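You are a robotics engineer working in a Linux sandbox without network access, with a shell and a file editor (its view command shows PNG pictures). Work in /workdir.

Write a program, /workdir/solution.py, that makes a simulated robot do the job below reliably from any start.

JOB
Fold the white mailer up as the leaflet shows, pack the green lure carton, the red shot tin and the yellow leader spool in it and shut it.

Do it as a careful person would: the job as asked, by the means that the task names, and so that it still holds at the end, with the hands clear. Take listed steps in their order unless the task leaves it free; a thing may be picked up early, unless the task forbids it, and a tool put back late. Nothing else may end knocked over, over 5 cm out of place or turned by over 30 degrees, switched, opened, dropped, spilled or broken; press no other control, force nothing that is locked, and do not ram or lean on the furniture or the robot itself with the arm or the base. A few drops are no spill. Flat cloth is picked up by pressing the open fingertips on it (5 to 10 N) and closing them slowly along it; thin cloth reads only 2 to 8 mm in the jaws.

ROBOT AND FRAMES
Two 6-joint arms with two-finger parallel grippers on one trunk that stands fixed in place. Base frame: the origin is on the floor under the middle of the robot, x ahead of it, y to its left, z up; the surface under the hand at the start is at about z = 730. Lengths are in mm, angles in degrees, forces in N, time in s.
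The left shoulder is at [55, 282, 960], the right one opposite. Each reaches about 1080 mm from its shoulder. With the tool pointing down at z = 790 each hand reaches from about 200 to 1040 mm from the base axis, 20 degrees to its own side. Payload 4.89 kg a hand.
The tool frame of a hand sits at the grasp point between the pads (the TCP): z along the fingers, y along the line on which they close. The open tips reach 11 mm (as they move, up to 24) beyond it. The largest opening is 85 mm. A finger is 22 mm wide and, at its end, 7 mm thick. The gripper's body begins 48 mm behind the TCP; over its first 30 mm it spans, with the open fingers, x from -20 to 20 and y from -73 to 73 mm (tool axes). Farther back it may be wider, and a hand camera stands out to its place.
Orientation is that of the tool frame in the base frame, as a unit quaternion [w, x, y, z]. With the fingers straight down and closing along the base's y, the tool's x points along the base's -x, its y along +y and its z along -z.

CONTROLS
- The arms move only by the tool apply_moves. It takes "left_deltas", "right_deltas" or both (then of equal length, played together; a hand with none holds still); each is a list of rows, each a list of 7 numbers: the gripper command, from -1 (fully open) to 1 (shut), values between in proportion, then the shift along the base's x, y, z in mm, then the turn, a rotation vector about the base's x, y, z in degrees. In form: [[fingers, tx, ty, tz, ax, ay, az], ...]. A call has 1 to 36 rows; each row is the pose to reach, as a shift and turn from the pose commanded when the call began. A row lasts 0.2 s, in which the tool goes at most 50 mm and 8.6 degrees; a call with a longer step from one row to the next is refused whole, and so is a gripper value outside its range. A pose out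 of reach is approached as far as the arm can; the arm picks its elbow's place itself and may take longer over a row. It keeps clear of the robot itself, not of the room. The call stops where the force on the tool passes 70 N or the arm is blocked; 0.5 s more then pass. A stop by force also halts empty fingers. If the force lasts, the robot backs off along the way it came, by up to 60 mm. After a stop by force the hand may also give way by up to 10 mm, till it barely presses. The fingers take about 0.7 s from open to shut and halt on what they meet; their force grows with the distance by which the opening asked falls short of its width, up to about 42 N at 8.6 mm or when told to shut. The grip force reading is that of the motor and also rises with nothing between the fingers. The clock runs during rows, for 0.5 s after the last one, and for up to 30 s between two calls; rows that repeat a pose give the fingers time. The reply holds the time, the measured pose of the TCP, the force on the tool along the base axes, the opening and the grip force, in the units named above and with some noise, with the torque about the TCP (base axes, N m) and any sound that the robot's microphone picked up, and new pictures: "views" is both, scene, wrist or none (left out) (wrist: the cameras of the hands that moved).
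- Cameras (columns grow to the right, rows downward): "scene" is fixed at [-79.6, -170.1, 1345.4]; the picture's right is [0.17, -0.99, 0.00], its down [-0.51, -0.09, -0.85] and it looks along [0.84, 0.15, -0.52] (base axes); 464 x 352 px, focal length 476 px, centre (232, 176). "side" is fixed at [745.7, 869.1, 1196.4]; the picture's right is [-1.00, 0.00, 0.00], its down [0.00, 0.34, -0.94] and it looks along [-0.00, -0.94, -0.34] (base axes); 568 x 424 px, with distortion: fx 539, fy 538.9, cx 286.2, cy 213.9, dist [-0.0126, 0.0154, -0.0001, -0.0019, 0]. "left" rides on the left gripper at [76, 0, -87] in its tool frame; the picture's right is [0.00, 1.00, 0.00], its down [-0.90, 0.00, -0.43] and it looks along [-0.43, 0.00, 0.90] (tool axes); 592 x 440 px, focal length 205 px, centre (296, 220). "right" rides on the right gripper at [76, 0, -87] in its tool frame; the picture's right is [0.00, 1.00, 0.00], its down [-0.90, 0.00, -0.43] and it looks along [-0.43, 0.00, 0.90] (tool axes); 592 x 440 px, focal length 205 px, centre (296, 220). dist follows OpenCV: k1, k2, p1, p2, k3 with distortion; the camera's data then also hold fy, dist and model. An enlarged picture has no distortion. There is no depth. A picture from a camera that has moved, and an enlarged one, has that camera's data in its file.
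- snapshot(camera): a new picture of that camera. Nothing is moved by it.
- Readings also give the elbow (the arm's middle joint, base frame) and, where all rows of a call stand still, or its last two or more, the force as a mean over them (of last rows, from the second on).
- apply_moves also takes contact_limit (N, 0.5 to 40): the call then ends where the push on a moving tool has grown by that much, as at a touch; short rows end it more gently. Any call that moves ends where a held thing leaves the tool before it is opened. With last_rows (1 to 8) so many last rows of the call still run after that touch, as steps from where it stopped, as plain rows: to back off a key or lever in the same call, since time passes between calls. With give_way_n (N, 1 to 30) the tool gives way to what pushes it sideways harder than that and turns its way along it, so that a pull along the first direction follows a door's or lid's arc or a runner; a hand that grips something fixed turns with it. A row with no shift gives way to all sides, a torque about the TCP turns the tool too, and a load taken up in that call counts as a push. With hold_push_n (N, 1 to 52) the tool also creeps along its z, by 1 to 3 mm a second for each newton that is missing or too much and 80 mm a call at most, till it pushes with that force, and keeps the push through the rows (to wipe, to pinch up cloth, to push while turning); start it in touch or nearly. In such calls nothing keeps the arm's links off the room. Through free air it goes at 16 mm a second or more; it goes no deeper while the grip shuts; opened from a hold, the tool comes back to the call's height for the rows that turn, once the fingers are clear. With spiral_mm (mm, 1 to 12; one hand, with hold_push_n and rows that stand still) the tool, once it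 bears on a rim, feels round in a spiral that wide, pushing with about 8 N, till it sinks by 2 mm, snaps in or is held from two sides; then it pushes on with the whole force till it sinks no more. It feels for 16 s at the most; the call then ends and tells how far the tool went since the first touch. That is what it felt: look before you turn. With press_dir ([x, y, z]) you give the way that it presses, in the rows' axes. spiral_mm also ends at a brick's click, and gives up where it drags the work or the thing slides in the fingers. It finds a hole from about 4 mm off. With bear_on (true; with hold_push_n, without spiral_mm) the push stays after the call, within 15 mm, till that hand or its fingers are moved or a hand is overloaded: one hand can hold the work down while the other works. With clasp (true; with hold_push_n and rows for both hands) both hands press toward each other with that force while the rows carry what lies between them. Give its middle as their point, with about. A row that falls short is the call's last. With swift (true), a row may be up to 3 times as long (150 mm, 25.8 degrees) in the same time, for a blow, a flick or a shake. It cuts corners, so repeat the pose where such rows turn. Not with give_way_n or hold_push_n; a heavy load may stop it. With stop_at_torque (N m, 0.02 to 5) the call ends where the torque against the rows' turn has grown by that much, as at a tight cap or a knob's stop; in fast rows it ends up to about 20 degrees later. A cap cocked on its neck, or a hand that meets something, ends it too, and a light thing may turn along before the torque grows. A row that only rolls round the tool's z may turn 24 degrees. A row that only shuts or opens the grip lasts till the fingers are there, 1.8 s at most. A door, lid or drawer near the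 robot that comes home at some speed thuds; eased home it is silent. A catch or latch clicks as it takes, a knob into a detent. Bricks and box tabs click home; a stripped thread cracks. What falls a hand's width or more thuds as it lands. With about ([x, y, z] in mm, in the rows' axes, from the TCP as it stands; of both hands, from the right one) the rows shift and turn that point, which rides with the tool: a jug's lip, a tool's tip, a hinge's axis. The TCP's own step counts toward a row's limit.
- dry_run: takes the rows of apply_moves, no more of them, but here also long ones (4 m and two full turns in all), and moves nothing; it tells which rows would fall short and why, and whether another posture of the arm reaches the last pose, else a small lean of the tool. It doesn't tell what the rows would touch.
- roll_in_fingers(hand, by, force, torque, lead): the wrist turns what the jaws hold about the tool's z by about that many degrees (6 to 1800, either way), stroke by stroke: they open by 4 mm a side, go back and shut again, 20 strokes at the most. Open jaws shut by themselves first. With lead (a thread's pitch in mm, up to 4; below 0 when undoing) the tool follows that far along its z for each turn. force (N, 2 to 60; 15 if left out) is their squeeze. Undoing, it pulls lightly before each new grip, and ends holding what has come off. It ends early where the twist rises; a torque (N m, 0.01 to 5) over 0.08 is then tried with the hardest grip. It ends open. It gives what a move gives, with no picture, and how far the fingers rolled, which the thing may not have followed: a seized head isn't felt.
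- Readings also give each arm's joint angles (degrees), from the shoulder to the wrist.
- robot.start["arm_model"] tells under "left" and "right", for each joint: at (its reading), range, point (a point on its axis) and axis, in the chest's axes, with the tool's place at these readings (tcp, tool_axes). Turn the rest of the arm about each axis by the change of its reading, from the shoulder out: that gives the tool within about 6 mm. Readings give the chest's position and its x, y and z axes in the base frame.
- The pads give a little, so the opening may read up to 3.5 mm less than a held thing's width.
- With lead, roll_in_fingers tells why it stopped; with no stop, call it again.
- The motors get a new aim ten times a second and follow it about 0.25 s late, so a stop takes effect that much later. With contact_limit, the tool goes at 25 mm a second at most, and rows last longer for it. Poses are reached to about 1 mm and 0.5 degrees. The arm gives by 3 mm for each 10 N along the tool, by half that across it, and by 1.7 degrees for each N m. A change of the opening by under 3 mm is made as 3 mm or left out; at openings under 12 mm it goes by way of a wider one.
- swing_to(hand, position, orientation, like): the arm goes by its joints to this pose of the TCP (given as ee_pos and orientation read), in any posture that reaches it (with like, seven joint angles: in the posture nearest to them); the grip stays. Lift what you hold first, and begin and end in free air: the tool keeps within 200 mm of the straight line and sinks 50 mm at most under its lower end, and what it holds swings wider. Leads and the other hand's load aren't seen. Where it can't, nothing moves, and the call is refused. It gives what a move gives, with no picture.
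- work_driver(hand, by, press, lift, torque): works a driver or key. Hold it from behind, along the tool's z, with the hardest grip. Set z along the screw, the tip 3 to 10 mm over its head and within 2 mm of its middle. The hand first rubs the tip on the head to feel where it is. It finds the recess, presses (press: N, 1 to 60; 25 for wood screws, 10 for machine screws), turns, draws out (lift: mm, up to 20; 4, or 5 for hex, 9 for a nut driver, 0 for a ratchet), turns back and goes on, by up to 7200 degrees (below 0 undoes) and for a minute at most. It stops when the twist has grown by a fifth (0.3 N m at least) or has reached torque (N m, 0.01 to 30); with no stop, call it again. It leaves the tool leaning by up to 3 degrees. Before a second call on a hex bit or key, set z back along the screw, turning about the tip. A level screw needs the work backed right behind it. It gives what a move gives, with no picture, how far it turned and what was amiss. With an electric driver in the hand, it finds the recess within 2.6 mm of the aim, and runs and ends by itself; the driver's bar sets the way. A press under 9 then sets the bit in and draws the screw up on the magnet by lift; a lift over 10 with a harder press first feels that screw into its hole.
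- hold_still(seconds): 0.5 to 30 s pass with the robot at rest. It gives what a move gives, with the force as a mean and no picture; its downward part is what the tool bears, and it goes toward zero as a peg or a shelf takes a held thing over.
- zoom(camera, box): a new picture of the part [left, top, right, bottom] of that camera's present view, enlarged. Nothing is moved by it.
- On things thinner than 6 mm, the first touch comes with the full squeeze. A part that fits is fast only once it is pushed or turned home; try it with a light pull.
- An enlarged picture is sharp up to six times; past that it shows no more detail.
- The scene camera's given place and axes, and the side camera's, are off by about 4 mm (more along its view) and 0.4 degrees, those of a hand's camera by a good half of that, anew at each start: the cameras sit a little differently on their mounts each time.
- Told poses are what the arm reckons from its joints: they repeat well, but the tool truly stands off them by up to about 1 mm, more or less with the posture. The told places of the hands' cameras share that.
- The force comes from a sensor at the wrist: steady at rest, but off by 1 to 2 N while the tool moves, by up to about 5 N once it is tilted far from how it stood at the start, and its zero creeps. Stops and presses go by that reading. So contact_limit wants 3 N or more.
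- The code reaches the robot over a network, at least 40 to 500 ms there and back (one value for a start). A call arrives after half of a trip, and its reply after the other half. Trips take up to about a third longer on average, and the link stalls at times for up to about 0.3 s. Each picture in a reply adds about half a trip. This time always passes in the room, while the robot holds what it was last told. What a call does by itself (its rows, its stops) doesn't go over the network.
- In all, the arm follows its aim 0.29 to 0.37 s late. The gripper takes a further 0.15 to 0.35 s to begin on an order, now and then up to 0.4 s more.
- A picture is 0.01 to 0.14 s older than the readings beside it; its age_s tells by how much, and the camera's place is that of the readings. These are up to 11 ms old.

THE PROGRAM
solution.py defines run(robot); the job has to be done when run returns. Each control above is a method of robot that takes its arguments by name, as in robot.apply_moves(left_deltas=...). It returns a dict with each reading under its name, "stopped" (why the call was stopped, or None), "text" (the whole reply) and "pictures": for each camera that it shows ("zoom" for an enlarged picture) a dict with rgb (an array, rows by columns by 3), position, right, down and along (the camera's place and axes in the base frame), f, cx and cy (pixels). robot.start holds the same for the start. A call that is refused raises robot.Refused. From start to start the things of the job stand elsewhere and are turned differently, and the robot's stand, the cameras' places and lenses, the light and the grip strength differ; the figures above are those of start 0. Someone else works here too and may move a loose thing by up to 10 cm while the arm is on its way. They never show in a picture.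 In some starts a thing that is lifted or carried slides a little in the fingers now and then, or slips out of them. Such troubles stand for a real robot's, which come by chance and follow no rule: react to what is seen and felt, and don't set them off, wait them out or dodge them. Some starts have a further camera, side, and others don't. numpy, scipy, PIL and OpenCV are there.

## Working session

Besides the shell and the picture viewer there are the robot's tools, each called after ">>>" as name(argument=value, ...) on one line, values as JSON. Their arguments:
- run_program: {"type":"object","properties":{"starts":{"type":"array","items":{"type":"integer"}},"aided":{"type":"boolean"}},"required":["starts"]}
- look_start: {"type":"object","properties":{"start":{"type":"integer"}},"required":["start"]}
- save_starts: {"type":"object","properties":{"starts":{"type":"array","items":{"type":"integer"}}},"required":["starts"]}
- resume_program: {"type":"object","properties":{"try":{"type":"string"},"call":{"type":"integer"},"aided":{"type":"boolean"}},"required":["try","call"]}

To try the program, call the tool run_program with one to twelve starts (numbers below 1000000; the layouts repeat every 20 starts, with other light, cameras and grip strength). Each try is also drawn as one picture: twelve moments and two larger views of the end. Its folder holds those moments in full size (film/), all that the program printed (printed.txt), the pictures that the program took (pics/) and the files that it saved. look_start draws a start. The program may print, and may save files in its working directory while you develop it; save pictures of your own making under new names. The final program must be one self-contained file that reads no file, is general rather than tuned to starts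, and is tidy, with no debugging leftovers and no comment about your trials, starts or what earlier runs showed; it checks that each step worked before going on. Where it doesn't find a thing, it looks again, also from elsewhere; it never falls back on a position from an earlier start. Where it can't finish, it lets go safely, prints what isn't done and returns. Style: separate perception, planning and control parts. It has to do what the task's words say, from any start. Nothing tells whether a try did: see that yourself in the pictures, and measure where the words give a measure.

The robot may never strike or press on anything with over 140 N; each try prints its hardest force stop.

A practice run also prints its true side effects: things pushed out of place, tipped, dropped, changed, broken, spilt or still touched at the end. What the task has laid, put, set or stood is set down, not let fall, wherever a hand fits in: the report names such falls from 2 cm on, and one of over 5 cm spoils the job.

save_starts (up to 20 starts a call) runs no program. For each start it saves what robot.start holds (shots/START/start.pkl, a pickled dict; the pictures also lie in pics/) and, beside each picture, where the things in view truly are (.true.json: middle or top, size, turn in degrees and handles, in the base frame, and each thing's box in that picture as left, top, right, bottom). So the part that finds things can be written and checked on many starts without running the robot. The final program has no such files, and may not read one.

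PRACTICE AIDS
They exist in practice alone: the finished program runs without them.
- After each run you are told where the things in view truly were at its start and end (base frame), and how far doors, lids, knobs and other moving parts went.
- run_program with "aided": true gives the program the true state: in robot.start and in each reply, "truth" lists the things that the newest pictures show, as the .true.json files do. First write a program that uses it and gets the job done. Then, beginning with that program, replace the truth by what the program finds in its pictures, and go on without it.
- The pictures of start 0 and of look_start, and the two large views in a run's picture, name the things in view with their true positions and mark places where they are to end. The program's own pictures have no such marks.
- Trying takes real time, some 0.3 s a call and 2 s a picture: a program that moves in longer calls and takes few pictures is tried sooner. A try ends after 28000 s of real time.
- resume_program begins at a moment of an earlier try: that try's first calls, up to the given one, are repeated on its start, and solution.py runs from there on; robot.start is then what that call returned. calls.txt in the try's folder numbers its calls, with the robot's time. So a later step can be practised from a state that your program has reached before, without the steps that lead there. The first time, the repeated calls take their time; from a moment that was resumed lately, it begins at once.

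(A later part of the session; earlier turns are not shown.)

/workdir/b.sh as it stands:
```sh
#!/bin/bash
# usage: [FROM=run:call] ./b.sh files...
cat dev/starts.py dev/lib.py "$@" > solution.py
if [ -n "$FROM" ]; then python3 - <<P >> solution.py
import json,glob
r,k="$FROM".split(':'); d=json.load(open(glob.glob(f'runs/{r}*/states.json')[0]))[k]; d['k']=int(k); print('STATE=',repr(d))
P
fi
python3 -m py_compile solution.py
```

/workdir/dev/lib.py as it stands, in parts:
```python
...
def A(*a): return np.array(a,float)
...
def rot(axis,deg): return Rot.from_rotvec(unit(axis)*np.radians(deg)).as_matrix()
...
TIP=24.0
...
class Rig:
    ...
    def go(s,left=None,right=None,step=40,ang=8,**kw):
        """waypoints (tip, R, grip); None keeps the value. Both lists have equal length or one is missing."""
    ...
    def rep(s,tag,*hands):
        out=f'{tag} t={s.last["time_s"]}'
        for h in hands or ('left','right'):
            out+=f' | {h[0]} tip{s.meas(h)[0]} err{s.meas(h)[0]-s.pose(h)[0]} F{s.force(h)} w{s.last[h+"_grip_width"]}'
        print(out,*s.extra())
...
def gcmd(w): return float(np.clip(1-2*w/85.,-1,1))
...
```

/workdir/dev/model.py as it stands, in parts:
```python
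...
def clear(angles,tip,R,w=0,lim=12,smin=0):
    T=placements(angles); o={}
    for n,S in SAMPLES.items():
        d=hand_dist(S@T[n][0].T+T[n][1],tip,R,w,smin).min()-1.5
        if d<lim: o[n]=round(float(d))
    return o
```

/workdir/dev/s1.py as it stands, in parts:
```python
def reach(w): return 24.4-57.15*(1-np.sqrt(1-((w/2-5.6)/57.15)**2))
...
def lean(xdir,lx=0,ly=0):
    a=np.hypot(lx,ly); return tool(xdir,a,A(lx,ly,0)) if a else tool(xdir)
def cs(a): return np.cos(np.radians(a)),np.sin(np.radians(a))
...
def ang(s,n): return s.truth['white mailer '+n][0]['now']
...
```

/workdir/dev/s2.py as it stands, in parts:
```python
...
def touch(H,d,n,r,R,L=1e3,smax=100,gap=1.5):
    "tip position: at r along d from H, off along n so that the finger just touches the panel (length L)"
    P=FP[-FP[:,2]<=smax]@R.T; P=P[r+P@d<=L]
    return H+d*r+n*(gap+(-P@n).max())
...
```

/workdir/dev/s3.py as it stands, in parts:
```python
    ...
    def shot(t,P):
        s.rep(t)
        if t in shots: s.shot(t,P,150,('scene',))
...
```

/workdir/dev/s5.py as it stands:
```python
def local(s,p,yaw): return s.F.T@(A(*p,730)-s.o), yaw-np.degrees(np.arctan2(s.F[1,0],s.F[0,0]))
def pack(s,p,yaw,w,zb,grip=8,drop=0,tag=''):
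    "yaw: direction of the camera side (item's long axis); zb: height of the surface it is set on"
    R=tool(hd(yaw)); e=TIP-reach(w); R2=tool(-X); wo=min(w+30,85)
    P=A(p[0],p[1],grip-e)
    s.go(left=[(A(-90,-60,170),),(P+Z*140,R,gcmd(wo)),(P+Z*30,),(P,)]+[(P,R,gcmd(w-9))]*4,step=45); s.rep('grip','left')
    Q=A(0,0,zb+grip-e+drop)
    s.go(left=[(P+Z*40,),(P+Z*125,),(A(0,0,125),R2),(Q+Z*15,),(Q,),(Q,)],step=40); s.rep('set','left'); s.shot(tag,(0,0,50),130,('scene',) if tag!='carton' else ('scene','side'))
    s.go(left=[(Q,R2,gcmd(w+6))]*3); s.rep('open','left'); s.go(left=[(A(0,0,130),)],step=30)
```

```bash
cd /workdir && ls runs | tail -12 && cat runs/035*/printed.txt | cut -c1-260 && ls tmp && cat tmp/common.py
```

```text
024_start6
025_start6
026_start6
027_start6
028_start6
029_start6
030_start6
031_start6
032_start6
033_start6
034_start6
035_start6
a t=176.3 | l tip[-81.2   0.5  30.1] err[0.3 0.5 1.1] F[0.  0.1 1.8] w41.5
    0.7
    a M[-1.   0.8  2. ] yaw-0 tilt0 FW=90 LBE=92 LFE=90 LIW=44 LOW=90 LWT=98 RBE=90 RFE=90 RIW=93 ROW=90 RWT=88
   LEFT TOOL row 3 stopped in row 3 (left hand): the held thing left the tool; the commanded pose is now the measured one
b t=180.0 | l tip[-86.4   0.4  27.8] err[0.4 0.4 0.6] F[ 1.2 -1.3  1.9] w30.0
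    0.5
    b M[-1.   0.8  2. ] yaw-0 tilt0 FW=90 LBE=91 LFE=90 LIW=59 LOW=90 LWT=99 RBE=90 RFE=90 RIW=93 ROW=90 RWT=88
c t=182.5 | l tip[-88.1   0.8  28.4] err[0.8 0.8 0.5] F[3.7 0.1 3. ] w24.8
    12.4
    c M[-1.8  0.2  2. ] yaw-0 tilt0 FW=90 LBE=90 LFE=90 LIW=77 LOW=90 LWT=87 RBE=90 RFE=90 RIW=93 ROW=90 RWT=88
d t=184.9 | l tip[-89.7   0.8  29.5] err[-0.1  0.8  1.4] F[ 0.1 -1.4  3.4] w14.8
    13.3
    d M[-1.   0.8  2. ] yaw-0 tilt0 FW=90 LBE=90 LFE=90 LIW=104 LOW=90 LWT=70 RBE=90 RFE=90 RIW=93 ROW=90 RWT=88
e t=188.2 | l tip[-90.7   0.6  29.6] err[-0.7  0.6  1.6] F[ 0.4 -2.3  5.2] w9.2
    24.4
    e M[-1.   0.8  2. ] yaw-0 tilt0 FW=90 LBE=90 LFE=90 LIW=114 LOW=90 LWT=66 RBE=90 RFE=90 RIW=93 RLW=1 ROW=90 RWT=88
f t=191.6 | l tip[-90.6   0.5  29.7] err[-0.6  0.5  1.7] F[ 1.1 -0.4  0.3] w20.5
    0.3
    f M[-1.   0.8  2. ] yaw-0 tilt0 LBE=90 LFE=90 LIW=98 LOW=89 LWT=71 RBE=90 RFE=90 RIW=93 RLW=1 ROW=90 RWT=88
g t=197.4 | l tip[-90.2   0.7  80. ] err[-0.2  0.7  0. ] F[-0.5 -0.1 -0.1] w0.0
    26.3
    g M[-1.   0.8  2. ] yaw-0 tilt0 LBE=89 LFE=89 LIW=64 LOW=51 LWT=56 RBE=90 RFE=90 RIW=93 RLW=1 ROW=90 RWT=88
common.py
grip.py
lay.py
leaf.jpg
o.jpg
o.png
o2.py
o3.py
o4.py
orthos.png
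ov.py
scenes.png
t1.py
t2.py
t3.py
import pickle, json, numpy as np, cv2
from PIL import Image
def load_pic(path):
    c=json.load(open(path.replace('.png','.json')))
    c={k:(np.array(v) if isinstance(v,list) else v) for k,v in c.items()}
    c['rgb']=np.array(Image.open(path).convert('RGB'))
    return c
def project(c,P):
    d=P-c['position']
    z=d@c['along']; x=d@c['right']/z; y=d@c['down']/z
    if 'dist' in c:
        k1,k2,p1,p2,k3=c['dist']; r2=x*x+y*y; g=1+k1*r2+k2*r2*r2+k3*r2**3
        x,y=x*g+2*p1*x*y+p2*(r2+2*x*x), y*g+p1*(r2+2*y*y)+2*p2*x*y
    u=c['cx']+c['f']*x; v=c['cy']+c.get('fy',c['f'])*y
    u=np.where(z>1,u,-1e4)
    return u,v
def frame_from_truth(things):
    loc={'white mailer':(0,0),'white mailer lid':(0,174.5),'white mailer back wall':(0,88.3),'white mailer front wall':(0,-88.3),'white mailer tuck flap':(0,257.5),'white mailer right outer wall':(125,0),'white mailer left outer wall':(-125,0),'white mailer right inner wall':(194.5,0),'white mailer left inner wall':(-194.5,0),'white mailer right wall top':(160,0),'white mailer left wall top':(-160,0)}
    d={t['name']:t for t in things}
    A=np.array([loc[n] for n in loc if n in d]);B=np.array([d[n]['centre'][:2] for n in loc if n in d])
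    a=A-A.mean(0);b=B-B.mean(0)
    th=np.arctan2((a[:,0]*b[:,1]-a[:,1]*b[:,0]).sum(),(a*b).sum())
    R=np.array([[np.cos(th),-np.sin(th)],[np.sin(th),np.cos(th)]])
    return B.mean(0)-R@A.mean(0),th
def ortho(c,o,th,x0,x1,y0,y1,z,s):
    xs=x0+(np.arange(int((x1-x0)*s))+.5)/s; ys=y1-(np.arange(int((y1-y0)*s))+.5)/s
    X,Y=np.meshgrid(xs,ys)
    P=np.stack([o[0]+X*np.cos(th)-Y*np.sin(th),o[1]+X*np.sin(th)+Y*np.cos(th),np.full_like(X,z)],-1)
    u,v=project(c,P)
    return cv2.remap(c['rgb'],(u-.5).astype(np.float32),(v-.5).astype(np.float32),cv2.INTER_LINEAR)
def all_truth(i):
    d={}
    for cam in ('scene','right','left','side'):
        try:
            for t in json.load(open(f'/workdir/shots/{i}/pics/000_{cam}.true.json'))['things']: d[t['name']]=t
        except Exception as e: pass
    return list(d.values())
```

View /workdir/runs/035_start6/sheet.jpg

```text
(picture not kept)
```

```bash
cd /workdir && tail -22 runs/035*/calls.txt | cut -c1-150; ls runs/035*/ runs/035*/pics | head -40
```

```text
73 159.2 s apply_moves
74 159.8 s zoom
75 163.1 s apply_moves
76 163.7 s zoom
77 166.0 s apply_moves
78 166.5 s zoom
79 170.9 s apply_moves
80 176.3 s apply_moves
81 176.9 s zoom
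82 178.7 s apply_moves
83 180.0 s apply_moves
84 180.5 s zoom
85 182.5 s apply_moves
86 183.0 s zoom
87 184.9 s apply_moves
88 185.5 s zoom
89 188.2 s apply_moves
90 188.7 s zoom
91 191.6 s apply_moves
92 192.1 s zoom
93 197.4 s apply_moves
94 197.9 s zoom
runs/035_start6/:
calls.txt
film
film.png
pics
printed.txt
sheet.jpg
solution.py
states.json

runs/035_start6/pics:
116_zoom.json
116_zoom.png
119_zoom.json
119_zoom.png
121_zoom.json
121_zoom.png
123_zoom.json
123_zoom.png
126_zoom.json
126_zoom.png
128_zoom.json
128_zoom.png
130_zoom.json
130_zoom.png
```

```bash
cd /workdir && cat >> dev/s3.py <<'E'
def tabpos(s,sg):
    n='left' if sg<0 else 'right'; O,T,I=[ang(s,f'{n} {k}') for k in ('outer wall','wall top','inner wall')]
    x=HX; z=MID
    for L,a in ((63.1,O),(6.7,O+T),(64.2,O+T+I)): x+=L*cs(a)[0]; z+=L*cs(a)[1]
    print(f'      O{O:.1f} T{T:.1f} I{I:.1f} tab x{x:.2f} z{z:.2f} grip{s.last["left_gripper_force"]},{s.last["right_gripper_force"]}')
E
cat > dev/e1.py <<'E'
def main(s):
    h='left'; sg=-1; u=sg*X
    R=lean(-Y,0,0)
    def st(t,W): s.go(**{h:W},step=12); s.rep(t,h); s.shot(t,(sg*80,0,30),70,('scene',)); tabpos(s,sg)
    s.shot('e',(sg*80,0,30),70,('scene',)); tabpos(s,sg)
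    st('dn4',[(A(sg*90,0,24),R,1)]*2)
    st('dn8',[(A(sg*90,0,20),R,1)]*2)
    st('dn12',[(A(sg*90,0,16),R,1)]*2)
    st('open13',[(A(sg*90,0,20),R,gcmd(13))]*3)
    st('shut',[(A(sg*90,0,20),R,1),(A(sg*90,0,18),R,1),(A(sg*90,0,16),R,1)])
    st('open20',[(A(sg*90,0,20),R,gcmd(20))]*3)
E
FROM=035:89 ./b.sh dev/s[1-5].py dev/e1.py
```

```text
(no output)
```

>>> resume_program(try="035", call=89, aided=true)

```text
refused: try: one of 024_start6, 025_start6, 026_start6, 027_start6, 028_start6, 029_start6, 030_start6, 031_start6, 032_start6, 033_start6, 034_start6, 035_start6
```

>>> resume_program(try="035_start6", call=89, aided=true)

```text
start 6: the program ran to its end; ended at 204 s after 13 calls; force stops 0; side effects: order box right side is still touched; order box right inner is still touched; picture: runs/036_start6/film.png
truly, at the start (base frame, mm): white mailer middle [536.0, -49.0, 731.0], turned -147.0 degrees; green lure carton middle [803.0, 215.0, 738.0], turned -46.0 degrees; white mailer inside top [538.0, -52.0, 733.0], turned -147.0 degrees; red shot tin middle [685.0, 237.0, 738.0], turned -153.0 degrees; yellow leader spool middle [613.0, 178.0, 738.0], turned 153.0 degrees; white mailer lid middle [631.0, -195.0, 731.0], turned to -0.0 degrees (shut 90.0, open 0.0); white mailer right lid wing middle [543.0, -253.0, 731.0], turned to 0.0 degrees (shut 90.0, open 0.0); white mailer back wall middle [584.0, -123.0, 731.0], turned to -0.0 degrees (shut 90.0, open 0.0); white mailer right back ear middle [487.0, -184.0, 731.0], turned to 0.0 degrees (shut 90.0, open 0.0); white mailer tuck flap middle [677.0, -265.0, 731.0], turned to -0.0 degrees (shut 90.0, open 0.0); white mailer left lid wing middle [720.0, -138.0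, 731.0], turned to 0.0 degrees (shut 90.0, open 0.0); white mailer right outer wall middle [431.0, -117.0, 731.0], turned to -0.0 degrees (shut 90.0, open 0.0); white mailer left back ear middle [680.0, -59.0, 731.0], turned to 0.0 degrees (shut 90.0, open 0.0); white mailer right wall top middle [402.0, -136.0, 731.0], turned to 0.0 degrees (shut 90.0, open 0.0); white mailer right inner wall middle [374.0, -155.0, 731.0], turned to 0.0 degrees (shut 90.0, open 0.0); white mailer left outer wall middle [641.0, 19.0, 731.0], turned to -0.0 degrees (shut 90.0, open 0.0)
truly, at the end (base frame, mm): white mailer middle [468.0, -52.0, 732.0], turned -127.0 degrees; green lure carton middle [803.0, 215.0, 738.0], turned -46.0 degrees; white mailer inside top [471.0, -54.0, 733.0], turned -127.0 degrees; red shot tin middle [685.0, 237.0, 738.0], turned -153.0 degrees; yellow leader spool middle [608.0, 182.0, 738.0], turned 144.0 degrees; white mailer left inner wall middle [520.0, 17.0, 765.0], turned to 98.9 degrees (shut 90.0, open 0.0); white mailer right wall top middle [414.0, -124.0, 795.0], turned to 87.8 degrees (shut 90.0, open 0.0); white mailer left outer wall middle [524.0, 23.0, 763.0], turned to 89.6 degrees (shut 90.0, open 0.0); white mailer right inner wall middle [415.0, -122.0, 764.0], turned to 92.7 degrees (shut 90.0, open 0.0); white mailer right outer wall middle [411.0, -127.0, 764.0], turned to 89.6 degrees (shut 90.0, open 0.0); white mailer left wall top middle [522.0, 20.0, 795.0], turned to 80.3 degrees (shut 90.0, open 0.0); white mailer left front ear middle [497.0, 39.0, 762.0], turned to 89.5 degrees (shut 90.0, open 0.0); white mailer left back ear middle [547.0, 1.0, 762.0], turned to 89.5 degrees (shut 90.0, open 0.0); white mailer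 right front ear middle [388.0, -105.0, 762.0], turned to 89.5 degrees (shut 90.0, open 0.0); white mailer right back ear middle [439.0, -143.0, 762.0], turned to 89.5 degrees (shut 90.0, open 0.0); white mailer front wall middle [422.0, -18.0, 763.0], turned to 89.9 degrees (shut 90.0, open 0.0)
truly, parts that move: white mailer lid turns from 90 (shut) to 0 (open) degrees: -0 at the start, -0 to -0 on the way, -0 at the end; white mailer right lid wing turns from 90 (shut) to 0 (open) degrees: 0 at the start, 0 to 0.8 on the way, 0.8 at the end; white mailer back wall turns from 90 (shut) to 0 (open) degrees: -0 at the start, -0 to -0 on the way, -0 at the end; white mailer right back ear turns from 90 (shut) to 0 (open) degrees: 0 at the start, 0 to 89.5 on the way, 89.5 at the end; white mailer tuck flap turns from 90 (shut) to 0 (open) degrees: -0 at the start, -0 to -0 on the way, -0 at the end; white mailer left lid wing turns from 90 (shut) to 0 (open) degrees: 0 at the start, 0 to 0 on the way, 0 at the end; white mailer right outer wall turns from 90 (shut) to 0 (open) degrees: -0 at the start, -0 to 89.6 on the way, 89.6 at the end; white mailer left back ear turns from 90 (shut) to 0 (open) degrees: 0 at the start, 0 to 92.9 on the way, 89.5 at the end
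    e M[-1.   0.8  2. ] yaw-0 tilt0 LBE=90 LFE=90 LIW=114 LOW=90 LWT=66 RBE=90 RFE=90 RIW=93 RLW=1 ROW=90 RWT=88
      O90.1 T66.3 I113.6 tab x86.95 z3.08 grip23.7,34.7
dn4 t=190.5 | l tip[-90.6   0.6  29.8] err[-0.6  0.6  5.8] F[ 0.1 -2.7 14.2] w9.2
    dn4 M[-1.   0.8  2. ] yaw-0 tilt0 LBE=90 LFE=90 LIW=114 LOW=90 LWT=66 RBE=90 RFE=90 RIW=93 RLW=1 ROW=90 RWT=88
      O90.1 T66.4 I113.5 tab x86.95 z3.07 grip24.5,34.9
dn8 t=192.9 | l tip[-90.6   0.6  29.7] err[-0.6  0.6  9.7] F[ 0.  -5.  23.2] w9.2
    dn8 M[-1.   0.8  2. ] yaw-0 tilt0 LBE=90 LFE=90 LIW=112 LOW=90 LWT=68 RBE=90 RFE=90 RIW=93 RLW=1 ROW=90 RWT=88
      O90.2 T67.7 I112.3 tab x87.00 z2.92 grip23.7,35.1
   heard click, click
dn12 t=195.1 | l tip[-90.4   0.9  28. ] err[-0.4  0.9 12. ] F[ 0.3 -6.7 29.1] w9.5
    dn12 M[-1.   0.8  2. ] yaw-0 tilt0 LBE=90 LFE=90 LIW=100 LOW=90 LWT=80 RBE=90 RFE=90 RIW=93 RLW=1 ROW=90 RWT=88
      O90.1 T80.1 I100.3 tab x87.05 z1.54 grip25.0,34.5
open13 t=197.5 | l tip[-90.5   0.4  20. ] err[-0.5  0.4  0. ] F[ 0.   0.  -0.3] w13.5
    open13 M[-1.   0.8  2. ] yaw-0 tilt0 FW=90 LBE=90 LFE=90 LIW=99 LOW=90 LWT=80 RBE=90 RFE=90 RIW=93 RLW=1 ROW=90 RWT=88
      O89.6 T80.1 I99.1 tab x85.70 z1.61 grip0.1,34.7
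shut t=200.6 | l tip[-90.8   0.7  20. ] err[-0.8  0.7  4. ] F[-0.1 -3.2  9.3] w9.2
    shut M[-1.   0.8  2. ] yaw-0 tilt0 FW=90 LBE=90 LFE=90 LIW=100 LOW=90 LWT=80 RBE=90 RFE=90 RIW=93 RLW=1 ROW=90 RWT=88
      O90.0 T80.3 I100.1 tab x87.04 z1.53 grip35.0,34.8
open20 t=203.0 | l tip[-89.9  -0.2  19.7] err[ 0.1 -0.2 -0.3] F[-0.3 -0.4  0.3] w20.0
    open20 M[-1.   0.8  2. ] yaw-0 tilt0 FW=90 LBE=90 LFE=90 LIW=99 LOW=90 LWT=80 RBE=90 RFE=90 RIW=93 RLW=1 ROW=90 RWT=88
      O89.6 T80.3 I98.9 tab x85.70 z1.59 grip0.0,34.6
```

View /workdir/tmp/leaf.jpg

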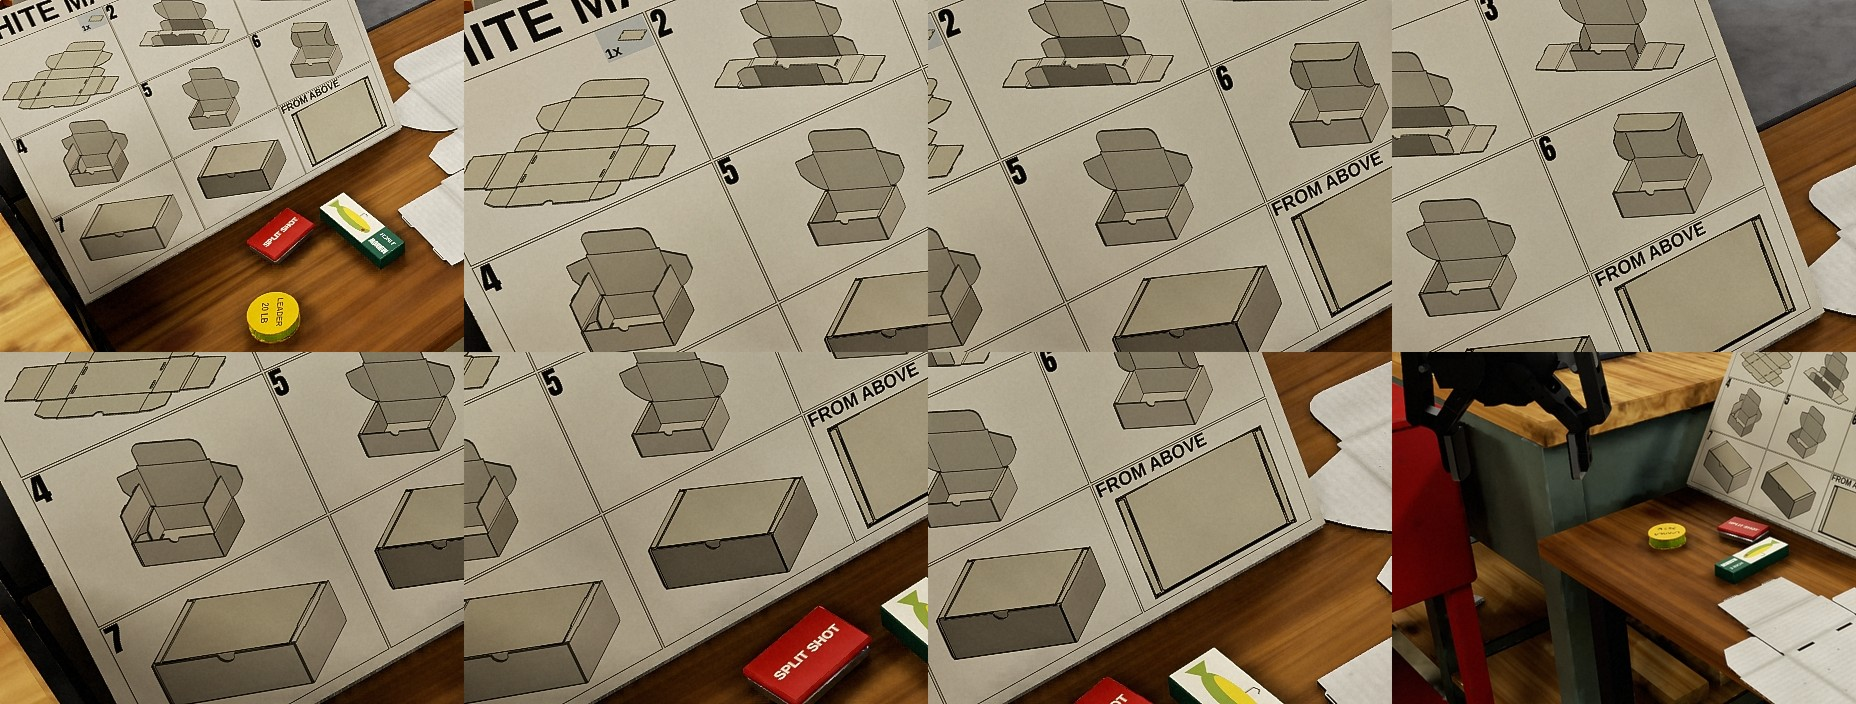

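```bash
cd /workdir && cat dev/e2.py; grep -l "pack(s," runs/0*/solution.py; tail -3 runs/036*/calls.txt; grep -h -A12 "^def main" runs/03[0-4]*/solution.py | grep -n "pack(" | head
```

```text
import re
def main(s):
    r=s.robot; s.set_frame((0,0),0)
    for h,g in (('right',1),('left',-1)):
        for name,l,t in (('up',0,X),('to',45,-X),('out',40,-g*Y)):
          for z in (20,110):
            out=[]
            for y in (-100,0,100,200):
                ds=np.arange(400,-10,-15); R=tool(-X,l,t); rows=[]; p0,R0=s.cmd[h]
                for d in ds:
                    tip=A(d,g*y,0)+R[:,2]*266; tip[2]=z; p,Rb=s.to_base(tip,R)
                    rows.append([1.,*map(float,p-p0),*map(float,np.degrees(Rot.from_matrix(Rb@R0.T).as_rotvec()))])
                t_=r.dry_run(**{h+'_deltas':rows})['text']
                m=re.search(r'rows? (\d+)',t_); w=re.search(r'\(row \d+: ([^;]*)',t_)
                out.append((y,int(ds[int(m.group(1))-1]) if m else None,w and w.group(1)[-12:]))
            print(h,name,z,*out)
        if h=='right': break
    s.go(right=[(A(450,-150,350),tool(-X),1),(A(450,-100,350),tool(Z*0+Y,55,X))],left=(A(560,420,350),tool(-X),1),step=45)
    s.tile('body',r.snapshot(camera='right')['pictures']['right']['rgb'])
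runs/033_start6/solution.py
runs/034_start6/solution.py
runs/035_start6/solution.py
runs/036_start6/solution.py
100 201.0 s zoom
101 203.0 s apply_moves
102 203.5 s zoom
40:    p,y=local(s,(803,215),-46); print(p,y); pack(s,p,y+180 if np.cos(np.radians(y+135))<0 else y,36,3,tag='carton')
41:    p,y=local(s,(685,237),-153); print(p,y); pack(s,p,y+180 if np.cos(np.radians(y+135))<0 else y,44,20,6,tag='tin')
42:    p,y=local(s,(608,182),0); pack(s,p,180,52,36,6,tag='spool')
```

```bash
cd /workdir && cat > dev/s6.py <<'E'
HL=A(0,58.6,64.5)
def lidR(e): return rot(X,90-e+1e-9)
def lidP(e,x,d,s_): return HL+lidR(e)@A(x,-d,s_)
def tuck_grip(sg,e,t=0,r=36,x=45,out=20,press=0,g=1):
    Rt=lidR(e-t); return lidP(e,sg*x,0,109.6-press)+Rt@A(0,0,r),Rt@lean(sg*X,sg*out,0),g
def wing_wp(sg,e,a,r,lx,ly,gap=1.5,s_=62):
    c,n=cs(a); L=lidR(e); R=L@lean(-Y,sg*lx,-ly)
    return touch(lidP(e,sg*82,0,s_),L@A(sg*c,-n,0),L@A(sg*n,c,0),r,R,L=53,smax=28,gap=gap),R,1
WING=((-10,42,20,0,5),(0,42,20,0),(30,42,20,5),(60,42,20,12),(90,40,18,20),(120,40,15,28),(150,40,12,34),(176,40,12,36))
def wing_path(sg,e):
    W=[wing_wp(sg,e,*k) for k in WING]
    return [(W[0][0]+lidR(e)@A(sg*40,0,60),*W[0][1:])]+W+W[-1:],W[-2:3:-1]+[wing_wp(sg,e,65,50,20,12,6),(lidP(e,sg*150,50,130),W[3][1])]
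def corner(e,t,rl,rt,x=0):
    "open jaws astride the tuck crease: one tip on the lid, rl from the crease, the other on the tuck, rt from it"
    a=lidP(e,x,-1.5,109.6-rl); b=lidP(e,x,0,109.6)+lidR(e-t)@A(0,1.5,rt)
    w=np.linalg.norm(a-b); y=(a-b)/w; z=np.cross(-X,y); R=np.column_stack([-X,y,z])
    return (a+b)/2+z*(TIP-reach(w)),R,gcmd(w)
E
cat > tmp/c1.py <<'E'
exec(open('dev/lib.py').read().split('import pickle')[0])
for f in ('s1','s2','s6','model'): exec(open(f'dev/{f}.py').read())
base=dict(front=90,back=88,**{k+n:90 for k in ('fear','bear','outer','top','inner') for n in 'LR'})
e=85
for k in WING:
    p,R,_=wing_wp(-1,e,*k); print(k,p,'wrist',p-R[:,2]*266,clear({**base,'lid':92-e,'wingL':max(k[0],0)},p,R))
for sg,e,t in ((1,124,0),(1,85,0),(-1,72,0),(-1,112,105)):
    p,R,_=tuck_grip(sg,e,t); print(sg,e,t,p,'wrist',p-R[:,2]*266)
for e,t in ((105,60),(100,90),(80,100),(60,105),(40,110),(30,112),(20,108)):
  for rl,rt in ((30,30),(20,35),(12,35)):
    p,R,g=corner(e,t,rl,rt); w=(1-g)*42.5; print(e,t,rl,rt,p,'lean',round(np.degrees(np.arctan2(R[1,2],-R[2,2]))),round(w),'wrist',p-R[:,2]*266,clear({**base,'lid':92-e,'tuck':t,'wingL':92,'wingR':92},p,R,w))
E
python3 tmp/c1.py
```

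```text
(-10, 42, 20, 0, 5) [-120.2   78.2  128.5] wrist [-211.2   56.4  377.5] {}
(0, 42, 20, 0) [-124.    65.6  127.4] wrist [-215.    43.9  376.4] {'wingL': 0}
(30, 42, 20, 5) [-126.7   46.7  125.7] wrist [-217.6    2.3  371.7] {'wingL': 0}
(60, 42, 20, 12) [-117.5   25.3  123.8] wrist [-207.8  -50.   362.4] {'wingL': 0}
(90, 40, 18, 20) [-93.2  13.3 122.8] wrist [-173.7  -96.5  351.3] {'wingL': -1}
(120, 40, 15, 28) [-73.4  12.2 122.7] wrist [-139.5 -130.5  337.2] {'wingL': 1}
(150, 40, 12, 34) [-53.3  23.  123.6] wrist [-105.4 -142.8  325. ] {'wingL': 0}
(176, 40, 12, 36) [-42.8  40.1 125.1] wrist [ -94.5 -132.8  320.6] {'lid': 2, 'wingL': 0}
1 124 0 [ 45.  140.  185.2] wrist [136.  279.8 392.4]
1 85 0 [ 45.   45.9 209.5] wrist [136.   24.1 458.6]
-1 72 0 [-45.   13.6 203. ] wrist [-136.   -63.6  440.7]
-1 112 105 [-45.   63.9 170.5] wrist [-136.  -184.2  201. ]
105 60 30 30 [  0.   70.2 165.9] lean -75 53 wrist [  0.  327.1 234.7] {'lid': 0, 'tuck': 1}
105 60 20 35 [  0.   70.6 172.2] lean -66 50 wrist [  0.  314.2 279.1] {'lid': 1, 'tuck': 0}
105 60 12 35 [  0.   72.6 176.3] lean -60 44 wrist [  0.  302.4 310.3] {'lid': 1, 'tuck': 0}
100 90 30 30 [  0.   59.4 159.7] lean -55 45 wrist [  0.  277.3 312.3] {'lid': 0, 'tuck': 1}
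100 90 20 35 [  0.   58.4 164.9] lean -40 42 wrist [  0.  231.1 367.2] {'lid': 1, 'tuck': 0}
100 90 12 35 [  0.   59.6 169. ] lean -30 39 wrist [  0.  193.8 398.7] {'lid': 1, 'tuck': 0}
80 100 30 30 [  0.   27.8 152. ] lean -30 41 wrist [  0.  160.8 382.4] {'lid': 0, 'tuck': 1}
80 100 20 35 [  0.   25.  156.1] lean -13 39 wrist [  0.   85.  415.3] {'lid': 1, 'tuck': 0}
80 100 12 35 [  0.   24.6 160.3] lean -2 37 wrist [  0.   31.8 426.2] {'lid': 0, 'tuck': 0}
60 105 30 30 [  0.    0.6 135.4] lean -7 39 wrist [  0.   35.4 399.2] {'lid': 0, 'tuck': 1}
60 105 20 35 [  0.   -3.2 138.1] lean 11 38 wrist [  0.  -53.3 399.4] {'lid': 1, 'tuck': 0}
60 105 12 35 [  0.   -5.1 141.9] lean 23 36 wrist [   0.  -109.   386.7] {'lid': 0, 'tuck': 0}
40 110 30 30 [  0.  -18.9 111. ] lean 15 37 wrist [  0.  -87.8 368. ] {'lid': 0, 'tuck': 1}
40 110 20 35 [  0.  -23.3 112.1] lean 35 36 wrist [   0.  -175.4  330.4] {'lid': 1, 'tuck': 0}
40 110 12 35 [  0.  -26.3 114.9] lean 48 35 wrist [   0.  -222.9  294.1] {'lid': 0, 'tuck': 0}
30 112 30 30 [  0.  -25.4  96.8] lean 26 36 wrist [   0.  -142.   335.9] {'lid': 0, 'tuck': 1}
30 112 20 35 [  0.  -29.8  97.1] lean 47 35 wrist [   0.  -222.8  280.2] {'lid': 1, 'tuck': 0}
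30 112 12 35 [  0.  -33.2  99.3] lean 60 35 wrist [   0.  -262.5  234.2] {'front': 11, 'lid': 0, 'tuck': 0}
20 108 30 30 [  0.  -30.7  81.6] lean 34 38 wrist [   0.  -179.4  302.2] {'front': 4, 'lid': 0, 'tuck': 1}
20 108 20 35 [  0.  -35.3  81.2] lean 53 37 wrist [   0.  -248.4  240.3] {'front': 0, 'lid': 1, 'tuck': 0}
20 108 12 35 [  0.  -39.   82.8] lean 66 35 wrist [   0.  -281.6  192. ] {'front': -2, 'lid': 0, 'tuck': 0}
```

```bash
cd /workdir && cat > dev/e1.py <<'E'
def main(s):
    R=lean(-Y,0,0)
    s.go(left=[(A(-90,0,80),),(None,R,1),(None,R,1),(A(-90,0,68),),(A(-90,0,61),)]+[(A(-90,0,55),)]*3+[(A(-90,0,80),),(A(-90,-20,130),)],step=25)
    s.go(right=[(None,None,gcmd(24))]*3+[(A(90,0,90),),(A(190,-10,160),)])
    p,y=local(s,(803,215),-46); pack(s,p,y+180 if np.cos(np.radians(y+135))<0 else y,36,3,tag='carton')
    p,y=local(s,(685,237),-153); pack(s,p,y+180 if np.cos(np.radians(y+135))<0 else y,44,20,6,tag='tin')
    p,y=local(s,(608,182),0); pack(s,p,180,52,36,6,tag='spool')
    def st(t,P=(0,30,120),cams=('scene',),**kw):
        s.go(**kw); s.rep(t); s.shot(t,P,190,cams)
    g=gcmd(60)
    st('pinch',left=(A(-170,-40,200),lean(-Y,-20,0),1),right=[(A(170,60,260),lean(X,20,15),g),tuck_grip(1,126,r=85,g=g),tuck_grip(1,126,g=g)]+[tuck_grip(1,126)]*4,cams=('scene','side'))
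    st('up',right=[tuck_grip(1,e,press=p) for e,p in ((120,2),(110,2),(100,2),(92,2),(85,2))],step=25)
    a,b=wing_path(-1,85)
    st('w0',left=a[:3],step=35)
    st('w176',left=a[3:],step=22,cams=('scene','side'))
    st('wback',left=b,step=35)
E
sed -i "s/s.shot(tag,(0,0,50),130,('scene',) if tag!='carton' else ('scene','side'))/None/" dev/s5.py
FROM=036:101 ./b.sh dev/s[1-6].py dev/e1.py
```

```text
(no output)
```

>>> resume_program(try="036_start6", call=101, aided=true)

```text
start 6: the program ran to its end; ended at 282 s after 27 calls; force stops 0; side effects: order box flap is still touched; red shot tin was let fall 3 cm into its place; picture: runs/037_start6/film.png
truly, at the start (base frame, mm): white mailer middle [536.0, -49.0, 731.0], turned -147.0 degrees; green lure carton middle [803.0, 215.0, 738.0], turned -46.0 degrees; white mailer inside top [538.0, -52.0, 733.0], turned -147.0 degrees; red shot tin middle [685.0, 237.0, 738.0], turned -153.0 degrees; yellow leader spool middle [613.0, 178.0, 738.0], turned 153.0 degrees; white mailer lid middle [631.0, -195.0, 731.0], turned to -0.0 degrees (shut 90.0, open 0.0); white mailer right lid wing middle [543.0, -253.0, 731.0], turned to 0.0 degrees (shut 90.0, open 0.0); white mailer back wall middle [584.0, -123.0, 731.0], turned to -0.0 degrees (shut 90.0, open 0.0); white mailer right back ear middle [487.0, -184.0, 731.0], turned to 0.0 degrees (shut 90.0, open 0.0); white mailer tuck flap middle [677.0, -265.0, 731.0], turned to -0.0 degrees (shut 90.0, open 0.0); white mailer left lid wing middle [720.0, -138.0, 731.0], turned to 0.0 degrees (shut 90.0, open 0.0); white mailer right outer wall middle [431.0, -117.0, 731.0], turned to -0.0 degrees (shut 90.0, open 0.0); white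 mailer left back ear middle [680.0, -59.0, 731.0], turned to 0.0 degrees (shut 90.0, open 0.0); white mailer right wall top middle [402.0, -136.0, 731.0], turned to 0.0 degrees (shut 90.0, open 0.0); white mailer right inner wall middle [374.0, -155.0, 731.0], turned to 0.0 degrees (shut 90.0, open 0.0); white mailer left outer wall middle [641.0, 19.0, 731.0], turned to -0.0 degrees (shut 90.0, open 0.0)
truly, at the end (base frame, mm): white mailer middle [470.0, -53.0, 731.0], turned -127.0 degrees; green lure carton middle [468.0, -52.0, 741.0], turned -127.0 degrees; white mailer inside top [473.0, -56.0, 733.0], turned -127.0 degrees; red shot tin middle [675.0, 251.0, 738.0], turned -156.0 degrees; yellow leader spool middle [468.0, -53.0, 758.0], turned 144.0 degrees; white mailer tuck flap middle [505.0, -80.0, 932.0], turned to 0.9 degrees (shut 90.0, open 0.0); white mailer right lid wing middle [447.0, -168.0, 850.0], turned to 0.8 degrees (shut 90.0, open 0.0); white mailer lid middle [511.0, -84.0, 849.0], turned to 3.7 degrees (shut 90.0, open 0.0); white mailer left lid wing middle [541.0, -7.0, 848.0], turned to 96.5 degrees (shut 90.0, open 0.0); white mailer left wall top middle [525.0, 18.0, 795.0], turned to 90.0 degrees (shut 90.0, open 0.0); white mailer right wall top middle [415.0, -125.0, 795.0], turned to 86.6 degrees (shut 90.0, open 0.0); white mailer left outer wall middle [527.0, 21.0, 763.0], turned to 89.6 degrees (shut 90.0, open 0.0); white mailer left inner wall middle [523.0, 15.0, 764.0], turned to 89.4 degrees (shut 90.0, open 0.0); white mailer left front ear middle [500.0, 37.0, 762.0], turned to 89.5 degrees (shut 90.0, open 0.0); white mailer right back ear middle [440.0, -144.0, 761.0], turned to 89.5 degrees (shut 90.0, open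 0.0); white mailer right inner wall middle [418.0, -122.0, 764.0], turned to 92.7 degrees (shut 90.0, open 0.0)
truly, parts that move: white mailer lid turns from 90 (shut) to 0 (open) degrees: -0 at the start, -35.4 to 3.7 on the way, 3.7 at the end; white mailer right lid wing turns from 90 (shut) to 0 (open) degrees: 0 at the start, 0 to 0.8 on the way, 0.8 at the end; white mailer back wall turns from 90 (shut) to 0 (open) degrees: -0 at the start, -0 to 91.2 on the way, 90.9 at the end; white mailer right back ear turns from 90 (shut) to 0 (open) degrees: 0 at the start, 0 to 89.5 on the way, 89.5 at the end; white mailer tuck flap turns from 90 (shut) to 0 (open) degrees: -0 at the start, -0 to 4 on the way, 0.9 at the end; white mailer left lid wing turns from 90 (shut) to 0 (open) degrees: 0 at the start, 0 to 172 on the way, 96.5 at the end; white mailer right outer wall turns from 90 (shut) to 0 (open) degrees: -0 at the start, -0 to 89.6 on the way, 89.6 at the end; white mailer left back ear turns from 90 (shut) to 0 (open) degrees: 0 at the start, 0 to 0 on the way, 0 at the end
grip t=217.6 | l tip[-415.7  108.     7.2] err[0.1 0.1 0.2] F[-0.3 -0.6  0.1] w35.2
set t=222.7 | l tip[ 0.  -0.1 10.2] err[ 0.  -0.1  0.2] F[-0.9 -0.4  0.1] w35.2
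open t=224.8 | l tip[ 0.1 -0.1 10.2] err[ 0.1 -0.1  0.2] F[-0.6 -0.6  0.5] w42.0
grip t=232.4 | l tip[-361.9    1.     3.5] err[ 0.4  0.6 -0.5] F[-0.7 -0.7  0.5] w44.0
   LEFT TOOL row 5 stopped in row 5 (left hand): the held thing left the tool; the commanded pose is now the measured one
set t=238.5 | l tip[ 0.1 -0.1 24.3] err[ 0.1 -0.1  0.3] F[-0.3 -0.6  0.6] w36.0
open t=240.6 | l tip[ 0.  -0.1 24.4] err[ 0.  -0.1  0.4] F[-0.4 -0.7  0.7] w50.0
grip t=248.6 | l tip[-272.4  -27.8    3.3] err[-0.3  0.3  0.7] F[ 0.1 -1.1  0.1] w52.0
set t=252.7 | l tip[ 0.5  0.1 38.7] err[0.5 0.1 0.1] F[-0.7 -0.6  0.1] w52.0
open t=254.8 | l tip[ 0.5  0.1 38.7] err[0.5 0.1 0.1] F[-0.6 -0.7  0.2] w58.5
pinch t=263.9 | l tip[-170.3  -39.8  200.3] err[-0.3  0.2  0.3] F[ 0.3 -0.8  0.6] w0.0 | r tip[ 45.4 143.8 182. ] err[ 0.4 -0.4 -0.3] F[-0.4 -0.2  0.3] w2.8
    pinch M[-1.   0.8  2. ] yaw-0 tilt0 BW=89 LFE=90 LIW=89 LOW=90 LWT=90 Lid=-35 RBE=90 RLW=1 RWT=87
up t=268.4 | l tip[-170.2  -39.9  200.4] err[-0.2  0.1  0.4] F[ 0.1 -1.2  0.7] w0.0 | r tip[ 45.3  45.8 210. ] err[ 0.3 -0.3  2.4] F[0.  0.  7.2] w2.8
    up M[-1.  -4.2  1. ] yaw-0 tilt0 BW=91 LFE=90 LIW=89 LOW=90 LWT=90 RBE=90 RIW=93 RLW=1 ROW=90 RWT=87 TF=4
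w0 t=272.1 | l tip[-123.7   65.5  127. ] err[ 0.3 -0.1 -0.3] F[ 0.1 -1.2  0.7] w0.0 | r tip[ 45.3  45.7 210. ] err[ 0.3 -0.3  2.4] F[-0.5 -0.1  6.7] w2.8
    w0 M[-1.  -4.2  1. ] yaw-0 tilt0 BW=91 LFE=90 LIW=89 LOW=90 LWT=90 RBE=90 RIW=93 RLW=1 ROW=90 RWT=87 TF=4
w176 t=276.1 | l tip[-42.7  39.6 125.2] err[ 0.2 -0.5  0.1] F[-3.1 -6.1  3.2] w0.0 | r tip[ 46.   46.8 209.5] err[1.  0.7 1.9] F[1.1 2.6 3.4] w3.2
    w176 M[-1.4  3.   1. ] yaw-1 tilt0 BW=91 FW=90 LFE=90 LIW=89 LLW=172 LOW=90 LWT=90 Lid=3 RLW=1 RWT=87 TF=2
wback t=280.7 | l tip[-149.4   -2.3  190.2] err[0.6 0.2 0.6] F[ 0.2 -0.5  1.7] w0.0 | r tip[ 45.8  45.9 209.5] err[ 0.8 -0.2  1.9] F[ 0.8 -0.2  4.5] w2.8
    wback M[-1.4  3.   1. ] yaw-0 tilt0 BW=91 FW=90 LFE=90 LIW=89 LLW=96 LOW=90 LWT=90 Lid=4 RBE=90 RIW=93 RLW=1 RWT=87 TF=1
```

View /workdir/runs/037_start6/sheet.jpg

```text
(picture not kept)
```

```bash
cd /workdir; tail -28 runs/037*/calls.txt | cut -c1-120
```

```text
101 203.0 s apply_moves
102 207.7 s apply_moves
103 211.0 s apply_moves
104 217.6 s apply_moves
105 222.7 s apply_moves
106 224.8 s apply_moves
107 226.7 s apply_moves
108 232.4 s apply_moves
109 234.4 s apply_moves
110 238.5 s apply_moves
111 240.6 s apply_moves
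112 242.6 s apply_moves
113 248.6 s apply_moves
114 252.7 s apply_moves
115 254.8 s apply_moves
116 256.8 s apply_moves
117 263.9 s apply_moves
118 264.5 s zoom
119 265.3 s zoom
120 268.4 s apply_moves
121 269.0 s zoom
122 272.1 s apply_moves
123 272.6 s zoom
124 276.1 s apply_moves
125 276.7 s zoom
126 277.5 s zoom
127 280.7 s apply_moves
128 281.2 s zoom
```

```bash
cd /workdir
cat >> dev/s6.py <<'E'
def tuck_push(e,t,l,r=34):
    "closed fingertip on the tuck's outer face"
    Rt=lidR(e-t); R=lean(-X,0,-l)
    return touch(lidP(e,0,0,109.6),Rt@Z,Rt@Y,r,R,L=56,smax=40),R,1
E
cat > dev/e1.py <<'E'
def main(s):
    def st(t,P=(0,20,110),cams=('scene',),r=190,**kw):
        s.go(**kw); s.rep(t); s.shot(t,P,r,cams)
    g=gcmd(40)
    s.go(right=[tuck_grip(1,78,press=2)],left=[(A(-150,-30,230),lean(-X,-20,-12),g),tuck_grip(-1,78,r=80,g=g)],step=40)
    st('both',left=[tuck_grip(-1,78,g=g)]+[tuck_grip(-1,78)]*3+[tuck_grip(-1,78,press=2)])
    a,b=wing_path(1,78)
    s.go(right=[tuck_grip(1,78,g=g)]*3+[tuck_grip(1,78,r=80,g=g),(A(170,20,230),a[0][1],1)]+a[:3],step=40)
    st('w176',right=a[3:],step=22)
    Rb=lean(Y,0,40); gb=gcmd(70)
    st('wback',right=b+[(A(190,40,190),lean(X,10,0),gb),(A(150,150,90),Rb),(A(0,150,70),)],step=40)
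    st('twist',left=[tuck_grip(-1,e,t,press=2) for e,t in ((80,12),(84,30),(90,48),(97,66),(104,84),(110,102))],step=20,cams=('scene','side'))
    st('rel',left=[tuck_grip(-1,e,t,press=2) for e,t in ((102,84),(98,66),(98,56))]+[tuck_grip(-1,98,56,g=gcmd(30))]*3+[tuck_grip(-1,98,56,r=80,g=gcmd(30))],step=25,cams=('scene','side'))
E
FROM=037:127 ./b.sh dev/s[1-6].py dev/e1.py
```

```text
(no output)
```

>>> resume_program(try="037_start6", call=127, aided=true)

```text
start 6: the program ran to its end; ended at 318 s after 14 calls; force stops 1, the hardest at 77 N; side effects: order box lid is still touched; picture: runs/038_start6/film.png
truly, at the start (base frame, mm): white mailer middle [536.0, -49.0, 731.0], turned -147.0 degrees; green lure carton middle [803.0, 215.0, 738.0], turned -46.0 degrees; white mailer inside top [538.0, -52.0, 733.0], turned -147.0 degrees; red shot tin middle [685.0, 237.0, 738.0], turned -153.0 degrees; yellow leader spool middle [613.0, 178.0, 738.0], turned 153.0 degrees; white mailer lid middle [631.0, -195.0, 731.0], turned to -0.0 degrees (shut 90.0, open 0.0); white mailer right lid wing middle [543.0, -253.0, 731.0], turned to 0.0 degrees (shut 90.0, open 0.0); white mailer back wall middle [584.0, -123.0, 731.0], turned to -0.0 degrees (shut 90.0, open 0.0); white mailer right back ear middle [487.0, -184.0, 731.0], turned to 0.0 degrees (shut 90.0, open 0.0); white mailer tuck flap middle [677.0, -265.0, 731.0], turned to -0.0 degrees (shut 90.0, open 0.0); white mailer left lid wing middle [720.0, -138.0, 731.0], turned to 0.0 degrees (shut 90.0, open 0.0); white mailer right outer wall middle [431.0, -117.0, 731.0], turned to -0.0 degrees (shut 90.0, open 0.0); white mailer left back ear middle [680.0, -59.0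, 731.0], turned to 0.0 degrees (shut 90.0, open 0.0); white mailer right wall top middle [402.0, -136.0, 731.0], turned to 0.0 degrees (shut 90.0, open 0.0); white mailer right inner wall middle [374.0, -155.0, 731.0], turned to 0.0 degrees (shut 90.0, open 0.0); white mailer left outer wall middle [641.0, 19.0, 731.0], turned to -0.0 degrees (shut 90.0, open 0.0)
truly, at the end (base frame, mm): white mailer middle [515.0, -105.0, 731.0], turned -112.0 degrees; green lure carton middle [510.0, -71.0, 741.0], turned -117.0 degrees; white mailer inside top [519.0, -107.0, 733.0], turned -112.0 degrees; red shot tin middle [479.0, -145.0, 750.0], turned -117.0 degrees; yellow leader spool middle [608.0, 182.0, 738.0], turned 144.0 degrees; white mailer lid middle [558.0, -123.0, 849.0], turned to 7.9 degrees (shut 90.0, open 0.0); white mailer back wall middle [567.0, -126.0, 763.0], turned to 91.2 degrees (shut 90.0, open 0.0); white mailer right lid wing middle [519.0, -221.0, 849.0], turned to -1.2 degrees (shut 90.0, open 0.0); white mailer right back ear middle [509.0, -200.0, 761.0], turned to 89.5 degrees (shut 90.0, open 0.0); white mailer right wall top middle [481.0, -189.0, 795.0], turned to 86.4 degrees (shut 90.0, open 0.0); white mailer right inner wall middle [482.0, -185.0, 764.0], turned to 92.9 degrees (shut 90.0, open 0.0); white mailer right outer wall middle [480.0, -192.0, 763.0], turned to 89.6 degrees (shut 90.0, open 0.0); white mailer tuck flap middle [535.0, -113.0, 925.0], turned to 27.1 degrees (shut 90.0, open 0.0); white mailer left lid wing middle [598.0, -26.0, 849.0], turned to -0.5 degrees (shut 90.0, open 0.0); white mailer left wall top middle [549.0, -22.0, 795.0], turned to 89.8 degrees (shut 90.0, open 0.0); white mailer left inner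 wall middle [548.0, -25.0, 764.0], turned to 89.6 degrees (shut 90.0, open 0.0)
truly, parts that move: white mailer lid turns from 90 (shut) to 0 (open) degrees: -0 at the start, -38.9 to 25.7 on the way, 7.9 at the end; white mailer right lid wing turns from 90 (shut) to 0 (open) degrees: 0 at the start, -1.2 to 0.8 on the way, -1.2 at the end; white mailer back wall turns from 90 (shut) to 0 (open) degrees: -0 at the start, -0 to 91.2 on the way, 91.2 at the end; white mailer right back ear turns from 90 (shut) to 0 (open) degrees: 0 at the start, 0 to 89.5 on the way, 89.5 at the end; white mailer tuck flap turns from 90 (shut) to 0 (open) degrees: -0 at the start, -17.2 to 61.6 on the way, 27.1 at the end; white mailer left lid wing turns from 90 (shut) to 0 (open) degrees: 0 at the start, -0.6 to 0.1 on the way, -0.5 at the end; white mailer right outer wall turns from 90 (shut) to 0 (open) degrees: -0 at the start, -0 to 89.6 on the way, 89.6 at the end; white mailer left back ear turns from 90 (shut) to 0 (open) degrees: 0 at the start, 0 to 89.5 on the way, 89.5 at the end
both t=287.9 | l tip[-14.5   9.9 212.7] err[ 30.5 -18.8   7.8] F[  2.2 -15.2   7.2] w5.5 | r tip[ 59.2  17.7 200.6] err[ 14.2 -11.1  -4.4] F[-3.  12.4  3.6] w3.5 stops so far: 1, the hardest at 77 N
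    both M[23.2 15.2  1. ] yaw4 tilt0 FW=90 LLW=-1 LWT=90 Lid=25 RBE=90 RFE=90 RIW=93 RLW=1 ROW=90 RWT=86 TF=-15
w176 t=297.8 | l tip[-16.   14.4 212.4] err[ 29.  -14.3   7.4] F[ 0.3 -1.4  4.4] w4.0 | r tip[ 55.8  17.8 116.7] err[ 13.  -15.   -5.8] F[ 0.4 -0.8 -0.8] w0.0 stops so far: 1, the hardest at 77 N
    w176 M[20.6 27.   1. ] yaw12 tilt0 BW=91 FW=90 Lid=25 RBE=90 RFE=90 RIW=93 RLW=1 ROW=90 RWT=86 TF=-13
wback t=306.9 | l tip[-16.   14.4 212.5] err[ 29.  -14.3   7.5] F[ 1.2 -1.2  5.3] w4.0 | r tip[ 15.8 135.7  64. ] err[ 15.8 -14.3  -6. ] F[0.2 0.8 0.8] w70.5 stops so far: 1, the hardest at 77 N
    wback M[21.2 26.2  1. ] yaw12 tilt0 BW=91 FW=90 LBE=90 LWT=90 Lid=25 RBE=90 RFE=90 RIW=93 RLW=1 ROW=90 RWT=86 TF=-13
twist t=311.3 | l tip[-19.1  45.5 178.9] err[ 25.9 -14.3   8.3] F[-8.5 -9.2 14.6] w6.0 | r tip[ 16.5 139.1  65.5] err[ 16.5 -10.9  -4.5] F[1.  8.5 4.8] w71.2 stops so far: 1, the hardest at 77 N
    twist M[13.1 80.2  1. ] yaw11 tilt0 BW=91 LBE=90 LIW=90 LWT=90 Lid=16 RBE=90 RIW=93 RLW=-1 ROW=90 RWT=86 TF=62
rel t=316.1 | l tip[-16.7   1.3 231.1] err[ 28.3 -13.1   4.5] F[-1.1 -1.9  2.8] w30.0 | r tip[ 16.  136.2  63.8] err[ 16.  -13.8  -6.2] F[0.4 1.6 1.5] w70.5 stops so far: 1, the hardest at 77 N
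    rel M[13.1 70.2  1. ] yaw15 tilt0 BW=91 LBE=90 LWT=90 Lid=8 RBE=90 RIW=93 RLW=-1 ROW=90 RWT=86 TF=27
```

View /workdir/runs/038_start6/sheet.jpg

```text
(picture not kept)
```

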